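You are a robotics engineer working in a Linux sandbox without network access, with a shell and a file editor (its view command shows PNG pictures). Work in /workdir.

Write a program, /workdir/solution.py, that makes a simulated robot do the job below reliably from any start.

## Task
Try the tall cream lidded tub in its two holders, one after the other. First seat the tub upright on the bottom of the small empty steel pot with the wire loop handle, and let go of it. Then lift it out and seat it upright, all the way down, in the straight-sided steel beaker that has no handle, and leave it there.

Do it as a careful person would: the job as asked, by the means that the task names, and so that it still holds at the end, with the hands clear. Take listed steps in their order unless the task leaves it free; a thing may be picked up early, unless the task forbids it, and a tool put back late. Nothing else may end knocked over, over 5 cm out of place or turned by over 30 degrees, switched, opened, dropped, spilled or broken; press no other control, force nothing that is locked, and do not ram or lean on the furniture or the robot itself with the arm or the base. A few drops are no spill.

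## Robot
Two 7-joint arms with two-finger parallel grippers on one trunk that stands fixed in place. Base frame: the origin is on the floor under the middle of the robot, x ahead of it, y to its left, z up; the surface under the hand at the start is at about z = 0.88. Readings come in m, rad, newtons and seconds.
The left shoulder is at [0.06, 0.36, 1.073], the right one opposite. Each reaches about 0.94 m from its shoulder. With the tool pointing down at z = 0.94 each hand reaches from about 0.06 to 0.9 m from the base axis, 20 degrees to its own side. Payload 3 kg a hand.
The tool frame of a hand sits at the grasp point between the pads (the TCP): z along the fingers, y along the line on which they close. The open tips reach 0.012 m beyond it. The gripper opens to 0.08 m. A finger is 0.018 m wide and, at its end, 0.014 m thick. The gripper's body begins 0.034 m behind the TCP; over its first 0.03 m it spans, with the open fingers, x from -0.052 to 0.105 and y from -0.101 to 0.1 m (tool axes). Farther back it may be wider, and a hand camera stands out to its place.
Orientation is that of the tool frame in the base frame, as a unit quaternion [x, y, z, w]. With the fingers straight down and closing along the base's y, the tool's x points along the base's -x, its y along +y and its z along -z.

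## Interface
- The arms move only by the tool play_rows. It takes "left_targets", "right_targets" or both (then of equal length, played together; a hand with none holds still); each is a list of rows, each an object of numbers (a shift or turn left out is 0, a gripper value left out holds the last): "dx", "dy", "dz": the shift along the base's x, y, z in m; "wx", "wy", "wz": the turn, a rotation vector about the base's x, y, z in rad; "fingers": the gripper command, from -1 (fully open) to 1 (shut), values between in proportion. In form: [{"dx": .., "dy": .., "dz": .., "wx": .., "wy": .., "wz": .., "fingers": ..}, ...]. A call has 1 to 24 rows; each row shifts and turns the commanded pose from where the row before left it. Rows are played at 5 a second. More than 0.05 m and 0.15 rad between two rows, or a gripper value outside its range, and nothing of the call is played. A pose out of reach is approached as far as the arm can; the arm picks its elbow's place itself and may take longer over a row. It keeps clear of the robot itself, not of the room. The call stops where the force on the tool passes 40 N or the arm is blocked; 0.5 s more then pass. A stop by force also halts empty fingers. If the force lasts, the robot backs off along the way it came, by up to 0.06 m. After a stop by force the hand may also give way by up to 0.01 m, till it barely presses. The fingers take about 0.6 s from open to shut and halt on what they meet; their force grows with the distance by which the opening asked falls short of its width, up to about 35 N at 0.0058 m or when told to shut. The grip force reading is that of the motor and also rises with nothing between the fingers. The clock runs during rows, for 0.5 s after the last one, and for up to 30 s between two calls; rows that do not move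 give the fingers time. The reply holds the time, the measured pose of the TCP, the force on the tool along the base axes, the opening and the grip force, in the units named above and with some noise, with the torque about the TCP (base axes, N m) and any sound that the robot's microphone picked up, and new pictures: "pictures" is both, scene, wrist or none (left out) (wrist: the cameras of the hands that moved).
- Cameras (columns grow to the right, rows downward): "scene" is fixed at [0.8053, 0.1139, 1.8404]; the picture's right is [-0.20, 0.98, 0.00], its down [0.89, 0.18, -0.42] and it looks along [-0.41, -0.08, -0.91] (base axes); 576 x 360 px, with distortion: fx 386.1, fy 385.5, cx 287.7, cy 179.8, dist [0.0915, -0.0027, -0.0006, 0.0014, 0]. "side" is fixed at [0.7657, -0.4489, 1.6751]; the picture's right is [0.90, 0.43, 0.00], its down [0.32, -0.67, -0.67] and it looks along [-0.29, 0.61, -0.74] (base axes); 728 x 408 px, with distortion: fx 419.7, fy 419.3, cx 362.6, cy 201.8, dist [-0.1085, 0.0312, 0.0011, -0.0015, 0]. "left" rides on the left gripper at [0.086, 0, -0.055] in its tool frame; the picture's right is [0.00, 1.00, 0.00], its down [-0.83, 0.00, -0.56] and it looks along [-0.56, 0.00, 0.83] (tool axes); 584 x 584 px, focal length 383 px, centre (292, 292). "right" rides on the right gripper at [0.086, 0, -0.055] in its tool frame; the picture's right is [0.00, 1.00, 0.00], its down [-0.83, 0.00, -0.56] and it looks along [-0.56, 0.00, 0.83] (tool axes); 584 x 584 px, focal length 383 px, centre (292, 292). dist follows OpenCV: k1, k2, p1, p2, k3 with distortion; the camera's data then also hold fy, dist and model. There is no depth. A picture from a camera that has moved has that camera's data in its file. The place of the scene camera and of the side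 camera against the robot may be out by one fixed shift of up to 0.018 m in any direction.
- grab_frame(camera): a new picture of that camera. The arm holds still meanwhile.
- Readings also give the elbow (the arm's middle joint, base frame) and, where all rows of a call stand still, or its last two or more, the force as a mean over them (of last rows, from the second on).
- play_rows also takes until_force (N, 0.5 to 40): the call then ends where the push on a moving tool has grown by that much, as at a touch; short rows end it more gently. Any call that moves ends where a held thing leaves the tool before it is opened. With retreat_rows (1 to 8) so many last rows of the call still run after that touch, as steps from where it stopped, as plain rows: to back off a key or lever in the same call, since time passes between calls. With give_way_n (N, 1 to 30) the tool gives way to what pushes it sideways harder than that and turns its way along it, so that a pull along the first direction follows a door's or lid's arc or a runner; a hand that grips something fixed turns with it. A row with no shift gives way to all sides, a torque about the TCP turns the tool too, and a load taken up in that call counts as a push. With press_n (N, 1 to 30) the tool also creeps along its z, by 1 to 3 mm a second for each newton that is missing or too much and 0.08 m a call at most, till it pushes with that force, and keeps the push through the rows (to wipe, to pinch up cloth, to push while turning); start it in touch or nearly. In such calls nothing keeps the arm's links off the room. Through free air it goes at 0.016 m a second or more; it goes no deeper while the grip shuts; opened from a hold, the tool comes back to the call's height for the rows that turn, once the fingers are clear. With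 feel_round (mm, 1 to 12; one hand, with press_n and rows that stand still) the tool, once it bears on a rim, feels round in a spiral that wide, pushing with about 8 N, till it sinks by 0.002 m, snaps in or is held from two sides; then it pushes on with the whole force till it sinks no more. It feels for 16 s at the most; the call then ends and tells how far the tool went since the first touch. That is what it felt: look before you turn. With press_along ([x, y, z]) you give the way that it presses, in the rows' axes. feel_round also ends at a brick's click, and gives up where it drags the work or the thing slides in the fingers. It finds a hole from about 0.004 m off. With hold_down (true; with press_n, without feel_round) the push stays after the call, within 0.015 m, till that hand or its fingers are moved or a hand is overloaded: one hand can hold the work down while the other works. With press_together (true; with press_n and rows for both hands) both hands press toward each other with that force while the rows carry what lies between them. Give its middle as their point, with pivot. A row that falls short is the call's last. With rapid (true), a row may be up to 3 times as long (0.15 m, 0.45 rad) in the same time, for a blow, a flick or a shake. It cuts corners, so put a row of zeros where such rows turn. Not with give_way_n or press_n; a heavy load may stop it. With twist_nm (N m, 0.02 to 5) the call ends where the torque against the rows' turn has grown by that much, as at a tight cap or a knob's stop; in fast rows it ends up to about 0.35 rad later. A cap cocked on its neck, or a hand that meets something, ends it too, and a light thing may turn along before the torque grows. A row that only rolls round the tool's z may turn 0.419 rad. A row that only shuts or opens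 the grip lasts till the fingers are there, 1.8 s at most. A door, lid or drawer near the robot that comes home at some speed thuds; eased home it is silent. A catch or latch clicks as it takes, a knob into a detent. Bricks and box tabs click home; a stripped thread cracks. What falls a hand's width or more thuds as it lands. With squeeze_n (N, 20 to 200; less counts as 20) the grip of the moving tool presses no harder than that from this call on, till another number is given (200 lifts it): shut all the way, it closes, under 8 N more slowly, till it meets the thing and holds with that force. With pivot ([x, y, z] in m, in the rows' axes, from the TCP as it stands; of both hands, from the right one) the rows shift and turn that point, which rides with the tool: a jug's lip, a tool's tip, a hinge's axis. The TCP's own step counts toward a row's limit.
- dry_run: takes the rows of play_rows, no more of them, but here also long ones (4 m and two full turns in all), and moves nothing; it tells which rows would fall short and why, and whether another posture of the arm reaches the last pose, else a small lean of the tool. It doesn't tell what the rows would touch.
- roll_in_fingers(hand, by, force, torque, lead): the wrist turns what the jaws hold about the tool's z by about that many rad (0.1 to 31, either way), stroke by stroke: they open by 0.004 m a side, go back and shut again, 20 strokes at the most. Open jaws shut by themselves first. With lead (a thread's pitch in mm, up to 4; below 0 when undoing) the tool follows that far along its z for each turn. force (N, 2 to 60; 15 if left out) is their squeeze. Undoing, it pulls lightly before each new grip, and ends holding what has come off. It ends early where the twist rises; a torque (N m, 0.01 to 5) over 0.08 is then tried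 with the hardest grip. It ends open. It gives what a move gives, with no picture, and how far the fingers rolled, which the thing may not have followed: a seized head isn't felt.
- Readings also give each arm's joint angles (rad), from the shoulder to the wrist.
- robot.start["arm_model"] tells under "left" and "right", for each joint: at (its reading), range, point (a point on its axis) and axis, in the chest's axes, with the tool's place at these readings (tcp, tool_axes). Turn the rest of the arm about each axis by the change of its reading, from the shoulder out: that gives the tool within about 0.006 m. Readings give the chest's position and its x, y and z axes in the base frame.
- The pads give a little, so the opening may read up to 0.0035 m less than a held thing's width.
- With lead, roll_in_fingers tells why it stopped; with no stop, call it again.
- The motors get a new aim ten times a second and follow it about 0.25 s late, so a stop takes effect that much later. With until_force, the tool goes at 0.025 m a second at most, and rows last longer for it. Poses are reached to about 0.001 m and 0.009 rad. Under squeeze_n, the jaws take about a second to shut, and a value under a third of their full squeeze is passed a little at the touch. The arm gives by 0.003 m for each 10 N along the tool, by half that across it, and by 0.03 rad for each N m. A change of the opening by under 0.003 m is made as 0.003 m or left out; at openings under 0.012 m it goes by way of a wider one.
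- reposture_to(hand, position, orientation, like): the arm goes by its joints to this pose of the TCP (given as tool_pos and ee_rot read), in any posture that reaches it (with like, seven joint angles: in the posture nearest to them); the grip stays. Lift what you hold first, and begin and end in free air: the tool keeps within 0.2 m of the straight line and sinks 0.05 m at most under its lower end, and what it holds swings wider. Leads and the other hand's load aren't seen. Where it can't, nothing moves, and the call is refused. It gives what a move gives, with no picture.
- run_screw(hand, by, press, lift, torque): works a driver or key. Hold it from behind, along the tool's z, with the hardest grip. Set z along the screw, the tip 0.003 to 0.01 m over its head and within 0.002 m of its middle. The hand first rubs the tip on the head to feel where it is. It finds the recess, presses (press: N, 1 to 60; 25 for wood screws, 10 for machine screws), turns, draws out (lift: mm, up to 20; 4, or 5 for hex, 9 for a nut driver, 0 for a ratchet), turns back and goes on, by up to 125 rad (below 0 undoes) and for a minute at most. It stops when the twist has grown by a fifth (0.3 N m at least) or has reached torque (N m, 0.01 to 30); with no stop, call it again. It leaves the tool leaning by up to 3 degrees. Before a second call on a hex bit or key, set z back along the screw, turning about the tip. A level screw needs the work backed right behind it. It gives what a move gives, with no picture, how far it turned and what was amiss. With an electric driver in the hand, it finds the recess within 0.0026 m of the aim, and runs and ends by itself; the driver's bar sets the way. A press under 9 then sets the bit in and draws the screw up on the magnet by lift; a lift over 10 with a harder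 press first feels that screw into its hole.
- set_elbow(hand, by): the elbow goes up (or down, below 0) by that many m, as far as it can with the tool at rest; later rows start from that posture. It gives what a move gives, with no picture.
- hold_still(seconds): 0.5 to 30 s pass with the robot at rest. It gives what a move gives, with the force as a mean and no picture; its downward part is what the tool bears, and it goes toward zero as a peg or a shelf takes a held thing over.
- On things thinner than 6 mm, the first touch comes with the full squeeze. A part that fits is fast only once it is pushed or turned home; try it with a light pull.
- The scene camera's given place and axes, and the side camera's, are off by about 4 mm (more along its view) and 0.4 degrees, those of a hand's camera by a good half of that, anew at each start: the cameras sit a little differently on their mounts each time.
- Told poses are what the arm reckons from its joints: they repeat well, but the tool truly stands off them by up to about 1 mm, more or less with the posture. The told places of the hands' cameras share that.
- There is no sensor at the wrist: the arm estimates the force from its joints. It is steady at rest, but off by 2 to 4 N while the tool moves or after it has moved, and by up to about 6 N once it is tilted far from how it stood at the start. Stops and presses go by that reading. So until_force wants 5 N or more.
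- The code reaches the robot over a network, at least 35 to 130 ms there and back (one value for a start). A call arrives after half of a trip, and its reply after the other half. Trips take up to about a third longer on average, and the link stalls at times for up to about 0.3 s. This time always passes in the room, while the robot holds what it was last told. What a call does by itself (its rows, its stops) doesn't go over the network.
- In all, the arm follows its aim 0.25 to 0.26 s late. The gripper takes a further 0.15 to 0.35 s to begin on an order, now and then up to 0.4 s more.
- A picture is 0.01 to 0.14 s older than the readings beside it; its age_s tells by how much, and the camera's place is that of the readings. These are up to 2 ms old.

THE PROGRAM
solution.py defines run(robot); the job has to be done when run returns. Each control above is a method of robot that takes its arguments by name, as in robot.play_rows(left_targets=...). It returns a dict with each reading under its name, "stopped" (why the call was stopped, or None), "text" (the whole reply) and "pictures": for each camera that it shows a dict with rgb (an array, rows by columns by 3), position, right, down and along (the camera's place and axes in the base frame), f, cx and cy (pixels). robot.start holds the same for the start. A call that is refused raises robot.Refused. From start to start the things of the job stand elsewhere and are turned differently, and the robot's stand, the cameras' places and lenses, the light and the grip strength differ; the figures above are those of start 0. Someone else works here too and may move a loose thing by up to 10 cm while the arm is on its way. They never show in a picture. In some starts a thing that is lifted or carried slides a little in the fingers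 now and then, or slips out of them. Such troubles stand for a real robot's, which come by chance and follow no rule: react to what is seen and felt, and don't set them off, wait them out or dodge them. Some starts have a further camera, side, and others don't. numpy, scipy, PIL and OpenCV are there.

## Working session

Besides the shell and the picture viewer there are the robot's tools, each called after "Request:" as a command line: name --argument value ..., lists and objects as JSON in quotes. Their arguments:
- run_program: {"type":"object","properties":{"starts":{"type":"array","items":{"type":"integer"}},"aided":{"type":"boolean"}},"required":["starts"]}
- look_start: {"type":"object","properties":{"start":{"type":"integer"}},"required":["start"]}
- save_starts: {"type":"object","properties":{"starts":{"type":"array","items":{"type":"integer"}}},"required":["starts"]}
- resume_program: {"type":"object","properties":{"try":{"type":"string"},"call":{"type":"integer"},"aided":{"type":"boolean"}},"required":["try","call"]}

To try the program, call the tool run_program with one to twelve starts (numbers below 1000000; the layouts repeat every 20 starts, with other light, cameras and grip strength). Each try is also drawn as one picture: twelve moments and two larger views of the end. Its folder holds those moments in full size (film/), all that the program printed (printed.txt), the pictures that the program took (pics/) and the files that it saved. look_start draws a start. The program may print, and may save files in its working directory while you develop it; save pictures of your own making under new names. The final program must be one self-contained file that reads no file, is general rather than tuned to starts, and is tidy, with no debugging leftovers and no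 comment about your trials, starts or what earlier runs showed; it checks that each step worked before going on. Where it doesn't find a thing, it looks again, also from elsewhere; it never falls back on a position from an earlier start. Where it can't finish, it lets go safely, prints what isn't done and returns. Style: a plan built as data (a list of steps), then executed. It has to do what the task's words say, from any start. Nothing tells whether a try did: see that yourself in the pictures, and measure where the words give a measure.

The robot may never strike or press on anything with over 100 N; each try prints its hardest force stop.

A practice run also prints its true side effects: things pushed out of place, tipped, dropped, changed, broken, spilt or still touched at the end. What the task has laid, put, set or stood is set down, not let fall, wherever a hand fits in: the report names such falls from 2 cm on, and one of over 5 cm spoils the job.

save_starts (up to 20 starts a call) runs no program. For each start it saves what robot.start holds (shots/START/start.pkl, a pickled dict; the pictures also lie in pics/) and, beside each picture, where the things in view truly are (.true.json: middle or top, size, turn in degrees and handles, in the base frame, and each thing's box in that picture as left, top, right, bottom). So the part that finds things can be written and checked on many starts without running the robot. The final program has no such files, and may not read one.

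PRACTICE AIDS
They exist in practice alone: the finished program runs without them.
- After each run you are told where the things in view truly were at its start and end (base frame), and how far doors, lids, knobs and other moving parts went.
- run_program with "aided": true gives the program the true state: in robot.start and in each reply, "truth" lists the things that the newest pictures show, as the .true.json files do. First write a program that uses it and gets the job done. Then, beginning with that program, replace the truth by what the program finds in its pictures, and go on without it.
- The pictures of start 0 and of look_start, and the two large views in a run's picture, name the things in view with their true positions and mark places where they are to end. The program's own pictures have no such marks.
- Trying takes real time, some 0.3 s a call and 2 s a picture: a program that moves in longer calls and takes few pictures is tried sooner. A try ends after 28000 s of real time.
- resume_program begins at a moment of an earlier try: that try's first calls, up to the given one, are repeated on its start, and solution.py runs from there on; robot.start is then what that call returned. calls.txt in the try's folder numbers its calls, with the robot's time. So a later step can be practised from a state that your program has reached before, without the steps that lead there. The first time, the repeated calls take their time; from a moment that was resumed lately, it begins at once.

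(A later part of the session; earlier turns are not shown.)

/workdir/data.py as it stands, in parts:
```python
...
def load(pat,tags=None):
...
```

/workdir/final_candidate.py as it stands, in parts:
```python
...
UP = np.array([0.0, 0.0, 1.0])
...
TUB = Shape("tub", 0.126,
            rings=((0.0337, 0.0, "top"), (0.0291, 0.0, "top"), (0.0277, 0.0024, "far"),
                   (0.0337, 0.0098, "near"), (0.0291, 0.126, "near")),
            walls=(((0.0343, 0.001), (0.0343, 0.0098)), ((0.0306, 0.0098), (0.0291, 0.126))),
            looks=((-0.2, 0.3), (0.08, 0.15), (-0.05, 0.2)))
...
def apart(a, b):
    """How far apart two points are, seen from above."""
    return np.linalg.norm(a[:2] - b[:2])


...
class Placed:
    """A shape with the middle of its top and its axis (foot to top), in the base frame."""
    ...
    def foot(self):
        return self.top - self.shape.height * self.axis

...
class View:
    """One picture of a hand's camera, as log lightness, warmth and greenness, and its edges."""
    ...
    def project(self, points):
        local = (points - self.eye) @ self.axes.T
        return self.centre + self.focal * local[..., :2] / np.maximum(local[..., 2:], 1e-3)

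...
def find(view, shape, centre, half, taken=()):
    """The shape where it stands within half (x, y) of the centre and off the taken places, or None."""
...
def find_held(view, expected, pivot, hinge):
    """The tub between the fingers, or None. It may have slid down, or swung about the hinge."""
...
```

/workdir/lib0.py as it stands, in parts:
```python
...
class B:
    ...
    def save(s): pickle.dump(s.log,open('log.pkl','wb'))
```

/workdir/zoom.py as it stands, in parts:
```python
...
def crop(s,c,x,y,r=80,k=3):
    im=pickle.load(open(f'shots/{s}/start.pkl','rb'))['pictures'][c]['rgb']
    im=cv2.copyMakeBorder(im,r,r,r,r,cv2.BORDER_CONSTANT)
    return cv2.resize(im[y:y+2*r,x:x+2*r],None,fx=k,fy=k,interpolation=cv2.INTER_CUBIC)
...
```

Request:
run_program --starts '[71340,48221,90362,13583,66904,27745,83126,35467,59608,71289,44170,98851]'

```text
start 71340: the program ran to its end; ended at 116 s after 77 calls; force stops 0; side effects: none; picture: runs/019_start71340/film.png
truly, at the start (base frame, m): tall tub middle [0.717, 0.026, 0.941], turned -145.0 degrees; melting pot top [0.578, 0.293, 0.884], turned 74.0 degrees; steel beaker top [0.508, -0.179, 0.884], turned 101.0 degrees; steel beaker middle [0.508, -0.179, 0.917], turned 101.0 degrees; melting pot middle [0.59, 0.335, 0.909], turned 74.0 degrees; tall tub lid middle [0.717, 0.026, 1.001], turned -145.0 degrees; lamp key middle [0.82, -0.165, 0.94], slid to -0.0 (shut 0.0, open 0.002); dial middle [0.745, -0.4, 0.928], turned to 0.0 degrees (shut 0.0, open 355.0); clean paper cup middle [0.734, 0.36, 0.916], turned -158.0 degrees; kitchen timer middle [0.745, -0.4, 0.897], turned -90.0 degrees; fragrance bottle cap middle [0.862, 0.322, 0.964], turned 100.0 degrees; fragrance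 bottle cap middle [0.874, 0.293, 0.964], turned 100.0 degrees; dome lamp middle [0.859, -0.171, 0.913], turned 102.0 degrees; dye bottle cap middle [0.859, 0.229, 0.932], turned 125.0 degrees; dye bottle cap middle [0.864, 0.264, 0.932], turned 56.0 degrees; fragrance bottle middle [0.862, 0.322, 0.926], turned 100.0 degrees
truly, at the end (base frame, m): tall tub middle [0.508, -0.18, 0.957], turned -169.0 degrees; melting pot top [0.578, 0.293, 0.884], turned 74.0 degrees; steel beaker top [0.508, -0.179, 0.884], turned 101.0 degrees
truly, parts that move: lamp key slides from 0 (shut) to 2 (open) mm: -0 at the start, -0 to -0 on the way, -0 at the end; dial turns from 0 (shut) to 355 (open) degrees: 0 at the start, 0 to 0 on the way, 0 at the end
Done: the tub stood in the pot, and now stands in the beaker.

start 48221: the program ran to its end; ended at 111 s after 74 calls; force stops 0; side effects: none; picture: runs/019_start48221/film.png
truly, at the start (base frame, m): tall tub middle [0.693, -0.313, 0.941], turned 29.0 degrees; melting pot top [0.513, 0.198, 0.884], turned 150.0 degrees; steel beaker top [0.458, -0.092, 0.884], turned -168.0 degrees; tall tub lid middle [0.693, -0.313, 1.001], turned 29.0 degrees; fragrance bottle cap middle [0.812, 0.322, 0.964], turned 100.0 degrees; fragrance bottle cap middle [0.824, 0.293, 0.964], turned 100.0 degrees; clean paper cup middle [0.684, 0.36, 0.916], turned -158.0 degrees; dye bottle cap middle [0.809, 0.229, 0.932], turned 125.0 degrees; dye bottle cap middle [0.814, 0.264, 0.932], turned 56.0 degrees; dye bottle cap middle [0.837, 0.252, 0.932], turned 128.0 degrees; dye bottle cap middle [0.837, 0.23, 0.932], turned 91.0 degrees; melting pot middle [0.475, 0.22, 0.909], turned 150.0 degrees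; fragrance bottle middle [0.812, 0.322, 0.926], turned 100.0 degrees; fragrance bottle middle [0.824, 0.293, 0.926], turned 100.0 degrees; dye bottle middle [0.809, 0.229, 0.91], turned 125.0 degrees; dye bottle middle [0.814, 0.264, 0.91], turned 56.0 degrees
truly, at the end (base frame, m): tall tub middle [0.457, -0.091, 0.957], turned 49.0 degrees; melting pot top [0.513, 0.198, 0.884], turned 150.0 degrees; steel beaker top [0.457, -0.091, 0.884], turned -169.0 degrees
truly, parts that move: dial turns from 0 (shut) to 355 (open) degrees: 0 at the start, 0 to 0 on the way, 0 at the end; lamp key slides from 0 (shut) to 2 (open) mm: -0 at the start, -0 to -0 on the way, -0 at the end; kitchen scale tare button slides from 0 (shut) to 2 (open) mm: -0 at the start, -0 to -0 on the way, -0 at the end
Done: the tub stood in the pot, and now stands in the beaker.

start 90362: the program ran to its end; ended at 92 s after 67 calls; force stops 0; side effects: none; picture: runs/019_start90362/film.png
truly, at the start (base frame, m): tall tub middle [0.483, -0.154, 0.941], turned 106.0 degrees; melting pot top [0.555, 0.121, 0.884], turned 68.0 degrees; steel beaker top [0.488, -0.02, 0.884], turned 79.0 degrees; tall tub lid middle [0.483, -0.154, 1.001], turned 106.0 degrees; melting pot middle [0.571, 0.162, 0.909], turned 68.0 degrees; steel beaker middle [0.488, -0.02, 0.917], turned 79.0 degrees; dial middle [0.695, -0.4, 0.928], turned to 0.0 degrees (shut 0.0, open 355.0); kitchen timer middle [0.695, -0.4, 0.897], turned -90.0 degrees; clean paper cup middle [0.684, 0.36, 0.916], turned -158.0 degrees; lamp key middle [0.77, -0.164, 0.94], slid to -0.0 (shut 0.0, open 0.002); dye bottle cap middle [0.809, 0.229, 0.932], turned 125.0 degrees; fragrance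 bottle cap middle [0.812, 0.322, 0.964], turned 100.0 degrees; fragrance bottle cap middle [0.824, 0.294, 0.964], turned 100.0 degrees; dye bottle cap middle [0.814, 0.264, 0.932], turned 56.0 degrees; dye bottle middle [0.809, 0.229, 0.91], turned 125.0 degrees; dye bottle cap middle [0.837, 0.231, 0.932], turned 91.0 degrees
truly, at the end (base frame, m): tall tub middle [0.488, -0.02, 0.957], turned 114.0 degrees; melting pot top [0.555, 0.121, 0.884], turned 68.0 degrees; fan blades middle [0.396, 0.924, 1.1], turned to 0.0 degrees (shut 0.0, open 360.0)
truly, parts that move: dial turns from 0 (shut) to 355 (open) degrees: 0 at the start, 0 to 0 on the way, 0 at the end; lamp key slides from 0 (shut) to 2 (open) mm: -0 at the start, -0 to -0 on the way, -0 at the end; fan blades turns from 0 (shut) to 360 (open) degrees: 0 at the start, 0 to 0 on the way, 0 at the end
Done: the tub stood in the pot, and now stands in the beaker.

start 13583: the program ran to its end; ended at 133 s after 95 calls; force stops 0; side effects: none; picture: runs/019_start13583/film.png
truly, at the start (base frame, m): tall tub middle [0.677, -0.255, 0.941], turned -136.0 degrees; melting pot top [0.635, 0.177, 0.884], turned 156.0 degrees; steel beaker top [0.503, -0.056, 0.884], turned 139.0 degrees; tall tub lid middle [0.677, -0.255, 1.001], turned -136.0 degrees; steel beaker middle [0.503, -0.056, 0.917], turned 139.0 degrees; melting pot middle [0.595, 0.195, 0.909], turned 156.0 degrees; dial middle [0.745, -0.35, 0.928], turned to 0.0 degrees (shut 0.0, open 355.0); kitchen timer middle [0.745, -0.35, 0.897], turned -90.0 degrees; lamp key middle [0.82, -0.114, 0.94], slid to -0.0 (shut 0.0, open 0.002); dome lamp middle [0.859, -0.121, 0.913], turned 102.0 degrees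; clean paper cup middle [0.734, 0.41, 0.916], turned -158.0 degrees; dye bottle cap middle [0.859, 0.279, 0.932], turned 125.0 degrees
truly, at the end (base frame, m): tall tub middle [0.502, -0.056, 0.957], turned -117.0 degrees; melting pot top [0.635, 0.177, 0.884], turned 156.0 degrees
truly, parts that move: dial turns from 0 (shut) to 355 (open) degrees: 0 at the start, 0 to 0 on the way, 0 at the end; lamp key slides from 0 (shut) to 2 (open) mm: -0 at the start, -0 to -0 on the way, -0 at the end; kitchen scale tare button slides from 0 (shut) to 2 (open) mm: -0 at the start, -0 to -0 on the way, -0 at the end
Done: the tub stood in the pot, and now stands in the beaker.

start 66904: the program ran to its end; ended at 107 s after 73 calls; force stops 0; side effects: none; picture: runs/019_start66904/film.png
truly, at the start (base frame, m): tall tub middle [0.538, -0.376, 0.941], turned 166.0 degrees; melting pot top [0.561, 0.16, 0.884], turned -176.0 degrees; steel beaker top [0.573, -0.14, 0.884], turned -115.0 degrees; tall tub lid middle [0.538, -0.376, 1.001], turned 166.0 degrees; dial middle [0.695, -0.45, 0.928], turned to 0.0 degrees (shut 0.0, open 355.0); kitchen timer middle [0.695, -0.45, 0.897], turned -90.0 degrees; lamp key middle [0.77, -0.214, 0.94], slid to -0.0 (shut 0.0, open 0.002); melting pot middle [0.517, 0.157, 0.909], turned -176.0 degrees; steel beaker middle [0.573, -0.14, 0.917], turned -115.0 degrees; dome lamp middle [0.809, -0.221, 0.913], turned 102.0 degrees; charging lead middle [0.851, -0.335, 0.882]; dye bottle cap middle [0.809, 0.179, 0.932], turned 125.0 degrees; used wick tab middle [0.84, -0.027, 0.958], turned 90.0 degrees; fragrance bottle cap middle [0.824, 0.244, 0.964], turned 100.0 degrees; used wick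 tab middle [0.853, 0.006, 0.958], turned 90.0 degrees; fragrance bottle cap middle [0.812, 0.272, 0.964], turned 100.0 degrees
truly, at the end (base frame, m): tall tub middle [0.573, -0.14, 0.957], turned -168.0 degrees; melting pot top [0.561, 0.16, 0.884], turned -176.0 degrees; steel beaker top [0.573, -0.14, 0.884], turned -115.0 degrees
truly, parts that move: dial turns from 0 (shut) to 355 (open) degrees: 0 at the start, 0 to 0 on the way, 0 at the end; lamp key slides from 0 (shut) to 2 (open) mm: -0 at the start, -0 to -0 on the way, -0 at the end; kitchen scale tare button slides from 0 (shut) to 2 (open) mm: -0 at the start, -0 to -0 on the way, -0 at the end
Done: the tub stood in the pot, and now stands in the beaker.

start 27745: the program ran to its end; ended at 104 s after 73 calls; force stops 0; side effects: none; picture: runs/019_start27745/film.png
truly, at the start (base frame, m): tall tub middle [0.556, -0.316, 0.941], turned 26.0 degrees; melting pot top [0.514, 0.196, 0.884], turned -171.0 degrees; steel beaker top [0.605, 0.06, 0.884], turned 136.0 degrees; tall tub lid middle [0.556, -0.316, 1.001], turned 26.0 degrees; dial middle [0.695, -0.4, 0.928], turned to 0.0 degrees (shut 0.0, open 355.0); melting pot middle [0.471, 0.189, 0.909], turned -171.0 degrees; steel beaker middle [0.605, 0.06, 0.917], turned 136.0 degrees; kitchen timer middle [0.695, -0.4, 0.897], turned -90.0 degrees; lamp key middle [0.77, -0.165, 0.94], slid to -0.0 (shut 0.0, open 0.002); dome lamp middle [0.809, -0.171, 0.913], turned 102.0 degrees; charging lead middle [0.851, -0.286, 0.882]; clean paper cup middle [0.684, 0.36, 0.916], turned -158.0 degrees; paper roll middle [0.964, -0.324, 0.98], turned 90.0 degrees; dye bottle cap middle [0.809, 0.229,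 0.932], turned 125.0 degrees; fragrance bottle cap middle [0.824, 0.293, 0.964], turned 100.0 degrees; fragrance bottle cap middle [0.812, 0.322, 0.964], turned 100.0 degrees
truly, at the end (base frame, m): tall tub middle [0.605, 0.06, 0.957], turned 63.0 degrees; melting pot top [0.514, 0.196, 0.884], turned -171.0 degrees
truly, parts that move: dial turns from 0 (shut) to 355 (open) degrees: 0 at the start, 0 to 0 on the way, 0 at the end; lamp key slides from 0 (shut) to 2 (open) mm: -0 at the start, -0 to -0 on the way, -0 at the end; kitchen scale tare button slides from 0 (shut) to 2 (open) mm: -0 at the start, -0 to -0 on the way, -0 at the end
Done: the tub stood in the pot, and now stands in the beaker.

start 83126: the program ran to its end; ended at 131 s after 92 calls; force stops 0; side effects: none; picture: runs/019_start83126/film.png
truly, at the start (base frame, m): tall tub middle [0.662, -0.289, 0.941], turned 94.0 degrees; melting pot top [0.553, 0.21, 0.884], turned 143.0 degrees; steel beaker top [0.566, 0.002, 0.884], turned -123.0 degrees; tall tub lid middle [0.662, -0.289, 1.001], turned 94.0 degrees; melting pot middle [0.518, 0.237, 0.909], turned 143.0 degrees; dial middle [0.745, -0.4, 0.928], turned to 0.0 degrees (shut 0.0, open 355.0); steel beaker middle [0.566, 0.002, 0.917], turned -123.0 degrees; clean paper cup middle [0.734, 0.36, 0.916], turned -158.0 degrees; lamp key middle [0.82, -0.165, 0.94], slid to -0.0 (shut 0.0, open 0.002); kitchen timer middle [0.745, -0.4, 0.897], turned -90.0 degrees; fragrance bottle cap middle [0.862, 0.322, 0.964], turned 100.0 degrees; fragrance bottle cap middle [0.874, 0.293, 0.964], turned 100.0 degrees; dye bottle cap middle [0.859, 0.229, 0.932], turned 125.0 degrees; dye bottle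 cap middle [0.864, 0.264, 0.932], turned 56.0 degrees; dye bottle cap middle [0.887, 0.23, 0.932], turned 91.0 degrees; dye bottle middle [0.859, 0.229, 0.91], turned 125.0 degrees
truly, at the end (base frame, m): tall tub middle [0.567, 0.002, 0.957], turned 119.0 degrees; melting pot top [0.553, 0.21, 0.884], turned 143.0 degrees
truly, parts that move: dial turns from 0 (shut) to 355 (open) degrees: 0 at the start, 0 to 0 on the way, 0 at the end; lamp key slides from 0 (shut) to 2 (open) mm: -0 at the start, -0 to -0 on the way, -0 at the end; kitchen scale tare button slides from 0 (shut) to 2 (open) mm: -0 at the start, -0 to -0 on the way, -0 at the end
Done: the tub stood in the pot, and now stands in the beaker.

start 35467: the program ran to its end; ended at 173 s after 118 calls; force stops 0; side effects: none; picture: runs/019_start35467/film.png
truly, at the start (base frame, m): tall tub middle [0.538, -0.296, 0.941], turned -113.0 degrees; melting pot top [0.746, 0.118, 0.884], turned 111.0 degrees; steel beaker top [0.658, -0.146, 0.884], turned 107.0 degrees; tall tub lid middle [0.538, -0.296, 1.001], turned -113.0 degrees; dial middle [0.745, -0.4, 0.928], turned to 0.0 degrees (shut 0.0, open 355.0); kitchen timer middle [0.745, -0.4, 0.897], turned -90.0 degrees; kitchen scale tare button middle [0.729, -0.6, 0.899], slid to -0.0 (shut 0.0, open 0.002); steel beaker middle [0.658, -0.146, 0.917], turned 107.0 degrees; melting pot middle [0.73, 0.159, 0.909], turned 111.0 degrees; kitchen scale middle [0.815, -0.545, 0.889], turned -90.0 degrees; lamp key middle [0.82, -0.165, 0.94], slid to -0.0 (shut 0.0, open 0.002)
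truly, at the end (base frame, m): tall tub middle [0.658, -0.146, 0.957], turned -103.0 degrees; melting pot top [0.746, 0.118, 0.884], turned 111.0 degrees; steel beaker top [0.658, -0.146, 0.884], turned 107.0 degrees
truly, parts that move: dial turns from 0 (shut) to 355 (open) degrees: 0 at the start, 0 to 0 on the way, 0 at the end; kitchen scale tare button slides from 0 (shut) to 2 (open) mm: -0 at the start, -0 to -0 on the way, -0 at the end; lamp key slides from 0 (shut) to 2 (open) mm: -0 at the start, -0 to -0 on the way, -0 at the end
Done: the tub stood in the pot, and now stands in the beaker.

start 59608: the program ran to its end; ended at 106 s after 75 calls; force stops 0; side effects: none; picture: runs/019_start59608/film.png
truly, at the start (base frame, m): tall tub middle [0.576, -0.242, 0.941], turned 46.0 degrees; melting pot top [0.634, 0.08, 0.884], turned 36.0 degrees; steel beaker top [0.56, -0.089, 0.884], turned -167.0 degrees; tall tub lid middle [0.576, -0.242, 1.001], turned 46.0 degrees; melting pot middle [0.67, 0.106, 0.909], turned 36.0 degrees; dial middle [0.745, -0.45, 0.928], turned to 0.0 degrees (shut 0.0, open 355.0); clean paper cup middle [0.734, 0.31, 0.916], turned -158.0 degrees; steel beaker middle [0.56, -0.089, 0.917], turned -167.0 degrees; kitchen timer middle [0.745, -0.45, 0.897], turned -90.0 degrees; fragrance bottle cap middle [0.862, 0.272, 0.964], turned 100.0 degrees; fragrance bottle cap middle [0.874, 0.243, 0.964], turned 100.0 degrees; dye bottle cap middle [0.859, 0.179, 0.932], turned 125.0 degrees; lamp key middle [0.82, -0.215, 0.94], slid to -0.0 (shut 0.0, open 0.002); dye bottle cap middle [0.864, 0.214, 0.932], turned 56.0 degrees; dye bottle cap middle [0.887, 0.18, 0.932], turned 91.0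 degrees; dye bottle middle [0.859, 0.179, 0.91], turned 125.0 degrees
truly, at the end (base frame, m): tall tub middle [0.562, -0.088, 0.957], turned 59.0 degrees; melting pot top [0.634, 0.08, 0.884], turned 36.0 degrees
truly, parts that move: dial turns from 0 (shut) to 355 (open) degrees: 0 at the start, 0 to 0 on the way, 0 at the end; lamp key slides from 0 (shut) to 2 (open) mm: -0 at the start, -0 to -0 on the way, -0 at the end
Done: the tub stood in the pot, and now stands in the beaker.

start 71289: the program ran to its end; ended at 107 s after 76 calls; force stops 0; side effects: none; picture: runs/019_start71289/film.png
truly, at the start (base frame, m): tall tub middle [0.524, -0.225, 0.941], turned 42.0 degrees; melting pot top [0.516, 0.217, 0.884], turned -33.0 degrees; steel beaker top [0.467, 0.02, 0.884], turned 154.0 degrees; tall tub lid middle [0.524, -0.225, 1.001], turned 42.0 degrees; melting pot middle [0.553, 0.193, 0.909], turned -33.0 degrees; clean paper cup middle [0.734, 0.36, 0.916], turned -158.0 degrees; fragrance bottle cap middle [0.862, 0.322, 0.964], turned 100.0 degrees; fragrance bottle cap middle [0.874, 0.293, 0.964], turned 100.0 degrees; dye bottle cap middle [0.859, 0.229, 0.932], turned 125.0 degrees; dye bottle cap middle [0.864, 0.264, 0.932], turned 56.0 degrees; steel beaker middle [0.467, 0.02, 0.917], turned 154.0 degrees; dye bottle cap middle [0.887, 0.23, 0.932], turned 91.0 degrees; dye bottle cap middle [0.887, 0.252, 0.932], turned 128.0 degrees; dye bottle middle [0.859, 0.229, 0.91], turned 125.0 degrees; fragrance bottle middle [0.862, 0.322, 0.926], turned 100.0 degrees; fragrance bottle middle [0.874, 0.293, 0.926], turned 100.0 degrees
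truly, at the end (base frame, m): tall tub middle [0.466, 0.019, 0.957], turned 58.0 degrees; melting pot top [0.516, 0.217, 0.884], turned -33.0 degrees
truly, parts that move: dial turns from 0 (shut) to 355 (open) degrees: 0 at the start, 0 to 0 on the way, 0 at the end; lamp key slides from 0 (shut) to 2 (open) mm: -0 at the start, -0 to -0 on the way, -0 at the end; kitchen scale tare button slides from 0 (shut) to 2 (open) mm: -0 at the start, -0 to -0 on the way, -0 at the end
Done: the tub stood in the pot, and now stands in the beaker.

start 44170: the program ran to its end; ended at 93 s after 66 calls; force stops 0; side effects: none; picture: runs/019_start44170/film.png
truly, at the start (base frame, m): tall tub middle [0.658, -0.302, 0.941], turned 52.0 degrees; melting pot top [0.426, 0.242, 0.884], turned -83.0 degrees; steel beaker top [0.61, -0.148, 0.884], turned -25.0 degrees; tall tub lid middle [0.658, -0.302, 1.001], turned 52.0 degrees; dial middle [0.695, -0.4, 0.928], turned to 0.0 degrees (shut 0.0, open 355.0); steel beaker middle [0.61, -0.148, 0.917], turned -25.0 degrees; melting pot middle [0.431, 0.198, 0.909], turned -83.0 degrees; dye bottle cap middle [0.809, 0.229, 0.932], turned 125.0 degrees; kitchen timer middle [0.695, -0.4, 0.897], turned -90.0 degrees; fragrance bottle cap middle [0.824, 0.293, 0.964], turned 100.0 degrees; used wick tab middle [0.863, 0.065, 0.958], turned 90.0 degrees; dye bottle cap middle [0.814, 0.264, 0.932], turned 56.0 degrees; used wick tab middle [0.861, 0.042, 0.958], turned 90.0 degrees; flower glass middle [0.83, 0.115, 0.913], turned 113.0 degrees; fragrance bottle cap middle [0.812, 0.322, 0.964], turned 100.0 degrees; flower glass middle [0.827, 0.173, 0.913], turned 101.0 degrees
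truly, at the end (base frame, m): tall tub middle [0.61, -0.147, 0.957], turned 68.0 degrees; melting pot top [0.426, 0.242, 0.884], turned -83.0 degrees; steel beaker top [0.609, -0.148, 0.884], turned -25.0 degrees
truly, parts that move: dial turns from 0 (shut) to 355 (open) degrees: 0 at the start, 0 to 0 on the way, 0 at the end; lamp key slides from 0 (shut) to 2 (open) mm: -0 at the start, -0 to -0 on the way, -0 at the end; kitchen scale tare button slides from 0 (shut) to 2 (open) mm: -0 at the start, -0 to -0 on the way, -0 at the end
Done: the tub stood in the pot, and now stands in the beaker.

start 98851: the program ran to its end; ended at 93 s after 67 calls; force stops 0; side effects: none; picture: runs/019_start98851/film.png
truly, at the start (base frame, m): tall tub middle [0.39, -0.057, 0.941], turned 15.0 degrees; melting pot top [0.377, 0.184, 0.884], turned 90.0 degrees; steel beaker top [0.54, 0.197, 0.884], turned -149.0 degrees; tall tub lid middle [0.39, -0.057, 1.001], turned 15.0 degrees; lamp key middle [0.72, -0.165, 0.94], slid to -0.0 (shut 0.0, open 0.002); cut wick end middle [0.786, 0.004, 0.957], turned 104.0 degrees; clean paper cup middle [0.634, 0.36, 0.916], turned -158.0 degrees; cut wick end middle [0.796, 0.002, 0.957], turned 116.0 degrees; used wick tab middle [0.79, 0.022, 0.958], turned 90.0 degrees; chopstick middle [0.822, -0.017, 0.975], turned 150.0 degrees; dome lamp middle [0.759, -0.171, 0.913], turned 102.0 degrees; used wick tab middle [0.807, 0.01, 0.958], turned 90.0 degrees; chopstick middle [0.832, -0.008, 0.974], turned 152.0 degrees; flower glass middle [0.785, -0.002, 0.913], turned 126.0 degrees; used wick tab middle [0.827, -0.007, 0.958], turned 90.0 degrees; steel beaker middle [0.54, 0.197, 0.917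], turned -149.0 degrees
truly, at the end (base frame, m): tall tub middle [0.54, 0.197, 0.957], turned 48.0 degrees; melting pot top [0.377, 0.184, 0.884], turned 90.0 degrees
truly, parts that move: lamp key slides from 0 (shut) to 2 (open) mm: -0 at the start, -0 to -0 on the way, -0 at the end; dial turns from 0 (shut) to 355 (open) degrees: 0 at the start, 0 to 0 on the way, 0 at the end
Done: the tub stood in the pot, and now stands in the beaker.
```

```bash
cd /workdir && md5sum solution.py final_candidate.py runs/019_start71340/solution.py
```

```text
4d7ff55b6d4e6ef46896bc2e1f543786  solution.py
4d7ff55b6d4e6ef46896bc2e1f543786  final_candidate.py
4d7ff55b6d4e6ef46896bc2e1f543786  runs/019_start71340/solution.py
```

Request:
run_program --starts '[62412,30773,85194,17655,49936,73817,26078,91559]'

```text
start 62412: the program ran to its end; ended at 98 s after 67 calls; force stops 0; side effects: none; picture: runs/020_start62412/film.png
truly, at the start (base frame, m): tall tub middle [0.448, -0.009, 0.941], turned -105.0 degrees; melting pot top [0.44, 0.314, 0.884], turned 59.0 degrees; steel beaker top [0.584, -0.089, 0.884], turned -138.0 degrees; steel beaker middle [0.584, -0.089, 0.917], turned -138.0 degrees; tall tub lid middle [0.448, -0.009, 1.001], turned -105.0 degrees; lamp key middle [0.77, -0.165, 0.94], slid to -0.0 (shut 0.0, open 0.002); melting pot middle [0.462, 0.352, 0.909], turned 59.0 degrees; dial middle [0.695, -0.4, 0.928], turned to 0.0 degrees (shut 0.0, open 355.0); dome lamp middle [0.809, -0.171, 0.913], turned 102.0 degrees; kitchen timer middle [0.695, -0.4, 0.897], turned -90.0 degrees; clean paper cup middle [0.684, 0.36, 0.916], turned -158.0 degrees; chopstick middle [0.872, -0.017, 0.975], turned 150.0 degrees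; chopstick middle [0.882, -0.008, 0.974], turned 152.0 degrees; used wick tab middle [0.857, 0.01, 0.958], turned 90.0 degrees; cut wick end middle [0.891, -0.034, 0.957], turned -95.0 degrees; used wick tab middle [0.877, -0.007, 0.958], turned 90.0 degrees
truly, at the end (base frame, m): tall tub middle [0.584, -0.089, 0.957], turned -101.0 degrees; melting pot top [0.44, 0.314, 0.884], turned 59.0 degrees; steel beaker top [0.584, -0.089, 0.884], turned -139.0 degrees; melting pot middle [0.462, 0.352, 0.909], turned 59.0 degrees
truly, parts that move: lamp key slides from 0 (shut) to 2 (open) mm: -0 at the start, -0 to -0 on the way, -0 at the end; dial turns from 0 (shut) to 355 (open) degrees: 0 at the start, 0 to 0 on the way, 0 at the end
Done: the tub stood in the pot, and now stands in the beaker.

start 30773: the program ran to its end; ended at 147 s after 99 calls; force stops 0; side effects: none; picture: runs/020_start30773/film.png
truly, at the start (base frame, m): tall tub middle [0.618, -0.179, 0.941], turned 53.0 degrees; melting pot top [0.678, 0.186, 0.884], turned -142.0 degrees; steel beaker top [0.482, -0.08, 0.884], turned 144.0 degrees; tall tub lid middle [0.618, -0.179, 1.001], turned 53.0 degrees; dial middle [0.695, -0.45, 0.928], turned to 0.0 degrees (shut 0.0, open 355.0); lamp key middle [0.77, -0.215, 0.94], slid to -0.0 (shut 0.0, open 0.002); kitchen timer middle [0.695, -0.45, 0.897], turned -90.0 degrees; melting pot middle [0.644, 0.159, 0.909], turned -142.0 degrees; fragrance bottle cap middle [0.812, 0.272, 0.964], turned 100.0 degrees; fragrance bottle cap middle [0.824, 0.243, 0.964], turned 100.0 degrees; clean paper cup middle [0.684, 0.31, 0.916], turned -158.0 degrees; dye bottle cap middle [0.809, 0.179, 0.932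], turned 125.0 degrees; dye bottle cap middle [0.814, 0.214, 0.932], turned 56.0 degrees; steel beaker middle [0.482, -0.08, 0.917], turned 144.0 degrees; dye bottle cap middle [0.837, 0.18, 0.932], turned 91.0 degrees; dome lamp middle [0.809, -0.221, 0.913], turned 102.0 degrees
truly, at the end (base frame, m): tall tub middle [0.483, -0.08, 0.957], turned 63.0 degrees; melting pot top [0.678, 0.186, 0.884], turned -142.0 degrees; fan blades middle [0.396, 0.874, 1.1], turned to 0.0 degrees (shut 0.0, open 360.0)
truly, parts that move: dial turns from 0 (shut) to 355 (open) degrees: 0 at the start, 0 to 0 on the way, 0 at the end; lamp key slides from 0 (shut) to 2 (open) mm: -0 at the start, -0 to -0 on the way, -0 at the end; fan blades turns from 0 (shut) to 360 (open) degrees: 0 at the start, 0 to 0 on the way, 0 at the end
Done: the tub stood in the pot, and now stands in the beaker.

start 85194: the program ran to its end; ended at 171 s after 118 calls; force stops 0; side effects: none; picture: runs/020_start85194/film.png
truly, at the start (base frame, m): tall tub middle [0.534, -0.219, 0.941], turned 74.0 degrees; melting pot top [0.478, 0.36, 0.884], turned 118.0 degrees; steel beaker top [0.654, -0.138, 0.884], turned -92.0 degrees; tall tub lid middle [0.534, -0.219, 1.001], turned 74.0 degrees; melting pot middle [0.457, 0.399, 0.909], turned 118.0 degrees; steel beaker middle [0.654, -0.138, 0.917], turned -92.0 degrees; clean paper cup middle [0.684, 0.36, 0.916], turned -158.0 degrees; dial middle [0.695, -0.4, 0.928], turned to 0.0 degrees (shut 0.0, open 355.0); fragrance bottle cap middle [0.812, 0.322, 0.964], turned 100.0 degrees; fragrance bottle cap middle [0.824, 0.293, 0.964], turned 100.0 degrees; dye bottle cap middle [0.809, 0.229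, 0.932], turned 125.0 degrees; kitchen timer middle [0.695, -0.4, 0.897], turned -90.0 degrees; lamp key middle [0.77, -0.165, 0.94], slid to -0.0 (shut 0.0, open 0.002); dye bottle cap middle [0.814, 0.264, 0.932], turned 56.0 degrees; dye bottle middle [0.809, 0.229, 0.91], turned 125.0 degrees; dye bottle cap middle [0.837, 0.23, 0.932], turned 91.0 degrees
truly, at the end (base frame, m): tall tub middle [0.654, -0.138, 0.957], turned 77.0 degrees; melting pot top [0.478, 0.36, 0.884], turned 118.0 degrees; steel beaker top [0.654, -0.138, 0.884], turned -92.0 degrees; melting pot middle [0.457, 0.399, 0.909], turned 118.0 degrees
truly, parts that move: dial turns from 0 (shut) to 355 (open) degrees: 0 at the start, 0 to 0 on the way, 0 at the end; lamp key slides from 0 (shut) to 2 (open) mm: -0 at the start, -0 to -0 on the way, -0 at the end
Done: the tub stood in the pot, and now stands in the beaker.

start 17655: the program ran to its end; ended at 99 s after 68 calls; force stops 0; side effects: none; picture: runs/020_start17655/film.png
truly, at the start (base frame, m): tall tub middle [0.48, -0.091, 0.941], turned 150.0 degrees; melting pot top [0.708, 0.181, 0.884], turned 171.0 degrees; steel beaker top [0.635, -0.017, 0.884], turned 35.0 degrees; tall tub lid middle [0.48, -0.091, 1.001], turned 150.0 degrees; steel beaker middle [0.635, -0.017, 0.917], turned 35.0 degrees; melting pot middle [0.665, 0.188, 0.909], turned 171.0 degrees; clean paper cup middle [0.734, 0.31, 0.916], turned -158.0 degrees; fragrance bottle cap middle [0.862, 0.272, 0.964], turned 100.0 degrees; lamp key middle [0.82, -0.215, 0.94], slid to -0.0 (shut 0.0, open 0.002); fragrance bottle cap middle [0.874, 0.243, 0.964], turned 100.0 degrees; dye bottle cap middle [0.859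, 0.179, 0.932], turned 125.0 degrees; dye bottle cap middle [0.864, 0.214, 0.932], turned 56.0 degrees; fragrance bottle middle [0.862, 0.272, 0.926], turned 100.0 degrees; dye bottle cap middle [0.887, 0.202, 0.932], turned 128.0 degrees; dye bottle cap middle [0.887, 0.18, 0.932], turned 91.0 degrees; fragrance bottle middle [0.874, 0.243, 0.926], turned 100.0 degrees
truly, at the end (base frame, m): tall tub middle [0.635, -0.017, 0.957], turned 161.0 degrees; melting pot top [0.708, 0.181, 0.884], turned 171.0 degrees
truly, parts that move: lamp key slides from 0 (shut) to 2 (open) mm: -0 at the start, -0 to -0 on the way, -0 at the end
Done: the tub stood in the pot, and now stands in the beaker.

start 49936: the program ran to its end; ended at 89 s after 66 calls; force stops 0; side effects: none; picture: runs/020_start49936/film.png
truly, at the start (base frame, m): tall tub middle [0.442, -0.031, 0.941], turned 25.0 degrees; melting pot top [0.599, 0.104, 0.884], turned 22.0 degrees; steel beaker top [0.606, -0.07, 0.884], turned -11.0 degrees; tall tub lid middle [0.442, -0.031, 1.001], turned 25.0 degrees; melting pot middle [0.64, 0.121, 0.909], turned 22.0 degrees; clean paper cup middle [0.684, 0.31, 0.916], turned -158.0 degrees; steel beaker middle [0.606, -0.07, 0.917], turned -11.0 degrees; lamp key middle [0.77, -0.214, 0.94], slid to -0.0 (shut 0.0, open 0.002); fragrance bottle cap middle [0.812, 0.272, 0.964], turned 100.0 degrees; dial middle [0.695, -0.45, 0.928], turned to 0.0 degrees (shut 0.0, open 355.0); fragrance bottle cap middle [0.824, 0.244, 0.964], turned 100.0 degrees; dye bottle cap middle [0.809, 0.179, 0.932], turned 125.0 degrees; dye bottle cap middle [0.814, 0.214, 0.932], turned 56.0 degrees; dome lamp middle [0.809, -0.221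, 0.913], turned 102.0 degrees; kitchen timer middle [0.695, -0.45, 0.897], turned -90.0 degrees; fragrance bottle middle [0.812, 0.272, 0.926], turned 100.0 degrees
truly, at the end (base frame, m): tall tub middle [0.607, -0.069, 0.957], turned 32.0 degrees; melting pot top [0.599, 0.104, 0.884], turned 22.0 degrees
truly, parts that move: lamp key slides from 0 (shut) to 2 (open) mm: -0 at the start, -0 to -0 on the way, -0 at the end; dial turns from 0 (shut) to 355 (open) degrees: 0 at the start, 0 to 0 on the way, 0 at the end
Done: the tub stood in the pot, and now stands in the beaker.

start 73817: the program ran to its end; ended at 104 s after 73 calls; force stops 0; side effects: none; picture: runs/020_start73817/film.png
truly, at the start (base frame, m): tall tub middle [0.522, -0.294, 0.941], turned -7.0 degrees; melting pot top [0.419, -0.038, 0.884], turned -98.0 degrees; steel beaker top [0.458, 0.09, 0.884], turned -77.0 degrees; tall tub lid middle [0.522, -0.294, 1.001], turned -7.0 degrees; steel beaker middle [0.458, 0.09, 0.917], turned -77.0 degrees; used wick tab middle [0.803, 0.006, 0.958], turned 90.0 degrees; dye bottle cap middle [0.759, 0.179, 0.932], turned 125.0 degrees; used wick tab middle [0.79, -0.028, 0.958], turned 90.0 degrees; fragrance bottle cap middle [0.774, 0.243, 0.964], turned 100.0 degrees; used wick tab middle [0.813, 0.015, 0.958], turned 90.0 degrees; used wick tab middle [0.811, -0.008, 0.958], turned 90.0 degrees; fragrance bottle cap middle [0.762, 0.272, 0.964], turned 100.0 degrees; used wick tab middle [0.826, 0.013, 0.958], turned 90.0 degrees; dye bottle cap middle [0.764, 0.214, 0.932], turned 56.0 degrees; dye bottle cap middle [0.787, 0.18, 0.932], turned 91.0 degrees; dial middle [0.645, -0.45, 0.928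], turned to 0.0 degrees (shut 0.0, open 355.0)
truly, at the end (base frame, m): tall tub middle [0.458, 0.09, 0.957], turned 42.0 degrees; melting pot top [0.419, -0.038, 0.884], turned -98.0 degrees; fan blades middle [0.346, 0.874, 1.1], turned to 0.0 degrees (shut 0.0, open 360.0)
truly, parts that move: dial turns from 0 (shut) to 355 (open) degrees: 0 at the start, 0 to 0 on the way, 0 at the end; lamp key slides from 0 (shut) to 2 (open) mm: -0 at the start, -0 to -0 on the way, -0 at the end; fan blades turns from 0 (shut) to 360 (open) degrees: 0 at the start, 0 to 0 on the way, 0 at the end
Done: the tub stood in the pot, and now stands in the beaker.

start 26078: the program ran to its end; ended at 93 s after 67 calls; force stops 0; side effects: none; picture: runs/020_start26078/film.png
truly, at the start (base frame, m): tall tub middle [0.418, -0.228, 0.941], turned 123.0 degrees; melting pot top [0.491, 0.25, 0.884], turned 58.0 degrees; steel beaker top [0.58, -0.027, 0.884], turned -59.0 degrees; tall tub lid middle [0.418, -0.228, 1.001], turned 123.0 degrees; melting pot middle [0.514, 0.287, 0.909], turned 58.0 degrees; clean paper cup middle [0.684, 0.36, 0.916], turned -158.0 degrees; fragrance bottle cap middle [0.812, 0.322, 0.964], turned 100.0 degrees; fragrance bottle cap middle [0.824, 0.294, 0.964], turned 100.0 degrees; dye bottle cap middle [0.814, 0.264, 0.932], turned 56.0 degrees; dye bottle cap middle [0.809, 0.229, 0.932], turned 125.0 degrees; steel beaker middle [0.58, -0.027, 0.917], turned -59.0 degrees; fragrance bottle middle [0.812, 0.322, 0.926], turned 100.0 degrees; candle wick middle [0.799, 0.346, 0.916], turned 90.0 degrees; candle wick middle [0.797, 0.36, 0.916], turned 90.0 degrees; fragrance bottle middle [0.824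, 0.294, 0.926], turned 100.0 degrees; candle wick middle [0.798, 0.374, 0.916], turned 90.0 degrees
truly, at the end (base frame, m): tall tub middle [0.58, -0.027, 0.957], turned 145.0 degrees; melting pot top [0.491, 0.25, 0.884], turned 58.0 degrees; fan blades middle [0.396, 0.924, 1.1], turned to 0.0 degrees (shut 0.0, open 360.0)
truly, parts that move: dial turns from 0 (shut) to 355 (open) degrees: 0 at the start, 0 to 0 on the way, 0 at the end; lamp key slides from 0 (shut) to 2 (open) mm: -0 at the start, -0 to -0 on the way, -0 at the end; fan blades turns from 0 (shut) to 360 (open) degrees: 0 at the start, 0 to 0 on the way, 0 at the end
Done: the tub stood in the pot, and now stands in the beaker.

start 91559: the program ran to its end; ended at 141 s after 93 calls; force stops 0; side effects: none; picture: runs/020_start91559/film.png
truly, at the start (base frame, m): tall tub middle [0.548, -0.232, 0.941], turned 45.0 degrees; melting pot top [0.606, 0.431, 0.884], turned 169.0 degrees; steel beaker top [0.691, 0.0, 0.884], turned -93.0 degrees; tall tub lid middle [0.548, -0.232, 1.001], turned 45.0 degrees; melting pot middle [0.563, 0.439, 0.909], turned 169.0 degrees; clean paper cup middle [0.734, 0.41, 0.916], turned -158.0 degrees; steel beaker middle [0.691, 0.0, 0.917], turned -93.0 degrees; lamp key middle [0.82, -0.115, 0.94], slid to -0.0 (shut 0.0, open 0.002); fragrance bottle cap middle [0.862, 0.372, 0.964], turned 100.0 degrees; dial middle [0.745, -0.35, 0.928], turned to 0.0 degrees (shut 0.0, open 355.0); fragrance bottle cap middle [0.874, 0.343, 0.964], turned 100.0 degrees; dye bottle cap middle [0.859, 0.279, 0.932], turned 125.0 degrees; dye bottle cap middle [0.864, 0.314, 0.932], turned 56.0 degrees
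truly, at the end (base frame, m): tall tub middle [0.692, -0.001, 0.957], turned 75.0 degrees; melting pot top [0.606, 0.431, 0.884], turned 169.0 degrees
truly, parts that move: lamp key slides from 0 (shut) to 2 (open) mm: -0 at the start, -0 to -0 on the way, -0 at the end; dial turns from 0 (shut) to 355 (open) degrees: 0 at the start, 0 to 0 on the way, 0 at the end; kitchen scale tare button slides from 0 (shut) to 2 (open) mm: -0 at the start, -0 to -0 on the way, -0 at the end
Done: the tub stood in the pot, and now stands in the beaker.
```

```bash
cd /workdir && cat > audit.py <<'E'
import glob,json,os,numpy as np
from PIL import Image,ImageDraw
from multiprocessing import Pool
from ctl import *
POTS={0:(.578,.293),1:(.513,.198),2:(.555,.121),3:(.635,.177),4:(.561,.16),5:(.514,.196),6:(.553,.21),7:(.746,.118),8:(.634,.08),9:(.516,.217),10:(.426,.242),11:(.377,.184),12:(.44,.314),13:(.678,.186),14:(.478,.36),15:(.708,.181),16:(.599,.104),17:(.419,-.038),18:(.491,.25),19:(.606,.431)}
CAM=np.array([[0,1,0],[-.83,0,-.56],[-.56,0,.83]]);CAM=CAM/np.linalg.norm(CAM,axis=1,keepdims=True)
def one(d):
    s=int(d.split('start')[1]); pot=np.array(POTS[s%20]); lids=[]; shot=None; low=False
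    for f in sorted(glob.glob(d+'/pics/*.png')):
        if os.path.basename(f).startswith('000'): continue
        p=json.load(open(f[:-3]+'json')); p['rgb']=np.array(Image.open(f).convert('RGB'))
        A=np.array([p['right'],p['down'],p['along']]); R=Rot.from_matrix(A.T@CAM)
        tcp=np.array(p['position'])-R.apply([.086,0,-.055])
        if tcp[2]>1.2: continue
        v=View(p); near=apart(tcp,pot)<.015
        if tcp[2]<1.02:
            low=near
        elif low and near and shot is None:
            t=find(v,TUB,pot,(.03,.03))
            if t: shot=(f,round(1e3*apart(t.top,pot),1),round(1e3*(t.foot[2]-.884),1),v.project(t.top-.05*UP)); continue
        t=find_held(v,Placed(TUB,tcp+.025*UP,UP),tcp,R.apply([0,1,0]))
        if t and t.support>.62: lids.append(round(1e3*(t.top[2]-tcp[2])))
    return s,shot,lids
if __name__=='__main__':
    R=sorted(Pool(2).map(one,glob.glob('runs/019_*')+glob.glob('runs/020_*')),key=lambda r:r[0]%20)
    W=Image.new('RGB',(5*230,4*230)); n=0
    for i,(s,shot,lids) in enumerate(R):
        slid=max(lids)-min(lids)>6; n+=slid
        print(s,shot[1:3] if shot else None,'SLID' if slid else '    ',*lids)
        if shot:
            x,y=shot[3]; im=Image.open(shot[0]).crop((x-170,y-170,x+170,y+170)).resize((230,230)); ImageDraw.Draw(im).text((3,3),str(s),fill='red'); W.paste(im,(230*(i%5),230*(i//5)))
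    W.save('dbg/pot_stage.png'); print('tries with a slide',n)
E
time python audit.py; cat runs/019_*/printed.txt runs/020_*/printed.txt | sort | uniq -c; md5sum solution.py final_candidate.py
```

```text
71340 (np.float64(0.9), np.float64(-2.5))      21 22 22 23 23 23 22 21 21 21 21
48221 (np.float64(4.8), np.float64(-1.5)) SLID 25 15 15 15 15 25 25 25 25 25
90362 (np.float64(2.3), np.float64(-5.2)) SLID 20 20 20 20 20 20 10 10 10 11
13583 (np.float64(5.3), np.float64(-0.7))      22 22 22 25 26 26 26 26 24 24 24 24 24
66904 (np.float64(4.9), np.float64(-1.7))      24 24 24 24 24 25 25 25 25 25
27745 (np.float64(3.5), np.float64(-4.2))      23 23 23 23 23 27 27 27 27 27
83126 (np.float64(1.7), np.float64(-3.0))      22 22 23 22 22 22 22 22 22 22 22 22
35467 (np.float64(1.4), np.float64(-1.1))      24 24 24 24 24 24 24 24 24 24 24 24 24 24 24 24
59608 (np.float64(3.8), np.float64(0.7)) SLID 27 17 18 17 18 27 16 16 16 16
71289 (np.float64(2.7), np.float64(-1.4)) SLID 25 16 16 16 16 27 27 27 27 27
44170 (np.float64(2.5), np.float64(-2.5))      23 24 24 24 24 22 22 22 22 22
98851 (np.float64(1.9), np.float64(-0.2))      24 24 24 24 24 25 25 25 25 25
62412 (np.float64(4.3), np.float64(-1.2))      23 23 23 23 23 23 23 23 23 23
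30773 (np.float64(3.2), np.float64(3.2))      26 26 26 28 28 29 29 28 29 29 28 28
85194 (np.float64(1.3), np.float64(-2.6))      23 24 24 22 22 23 23 23 22 23 22 23 23 24 24 24
17655 (np.float64(0.7), np.float64(-0.9)) SLID 24 25 25 25 25 25 14 14 14 14
49936 (np.float64(1.3), np.float64(-2.1))      23 23 23 23 23 22 23 23 23 23
73817 (np.float64(2.1), np.float64(-2.4))      23 23 23 23 24 24 24 24 24 24
26078 (np.float64(0.9), np.float64(-3.9))      21 21 21 22 22 21 21 21 21 21
91559 (np.float64(3.0), np.float64(-2.6))      27 27 27 22 22 23 22 22 22 23 22 22
tries with a slide 5
     20 Done: the tub stood in the pot, and now stands in the beaker.
4d7ff55b6d4e6ef46896bc2e1f543786  solution.py
4d7ff55b6d4e6ef46896bc2e1f543786  final_candidate.py
real	3m0.501s
user	5m23.591s
sys	0m1.494s
```

View /workdir/dbg/pot_stage.png

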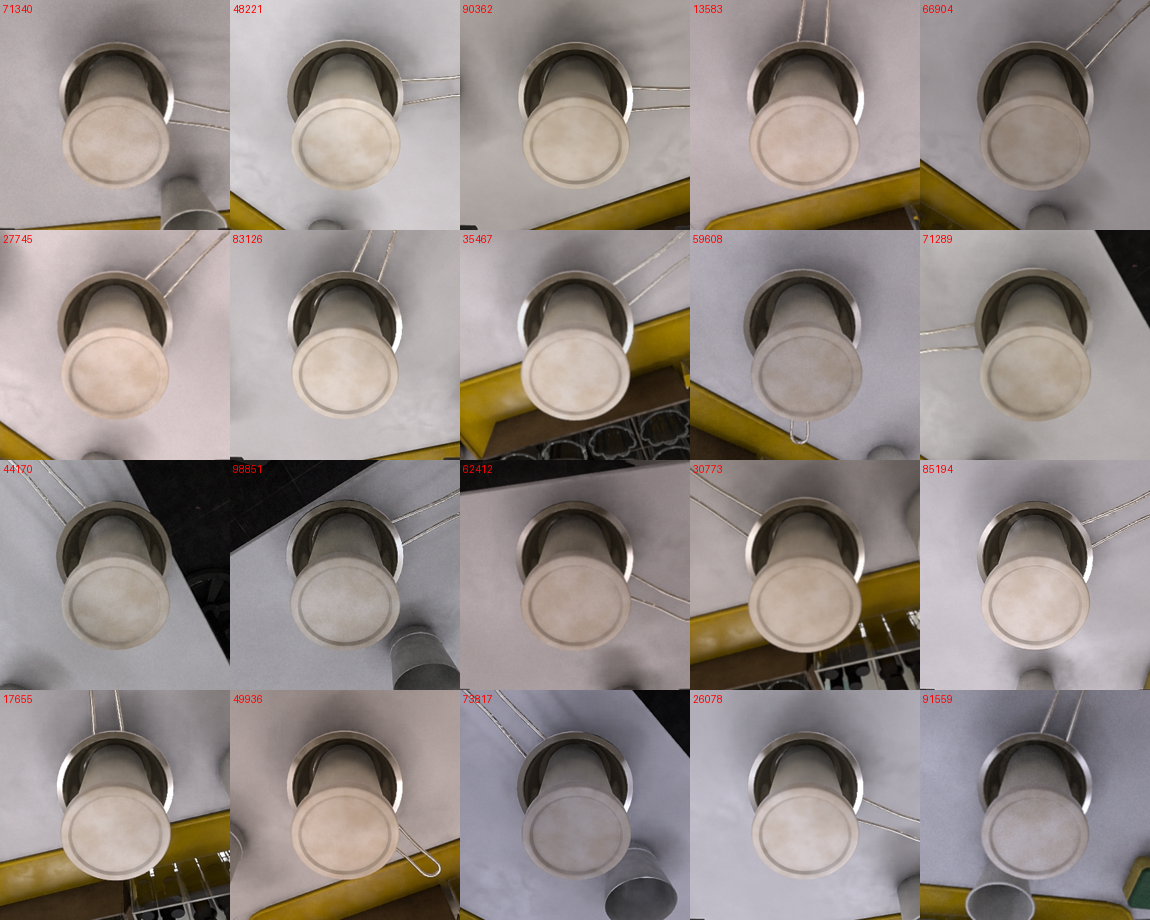

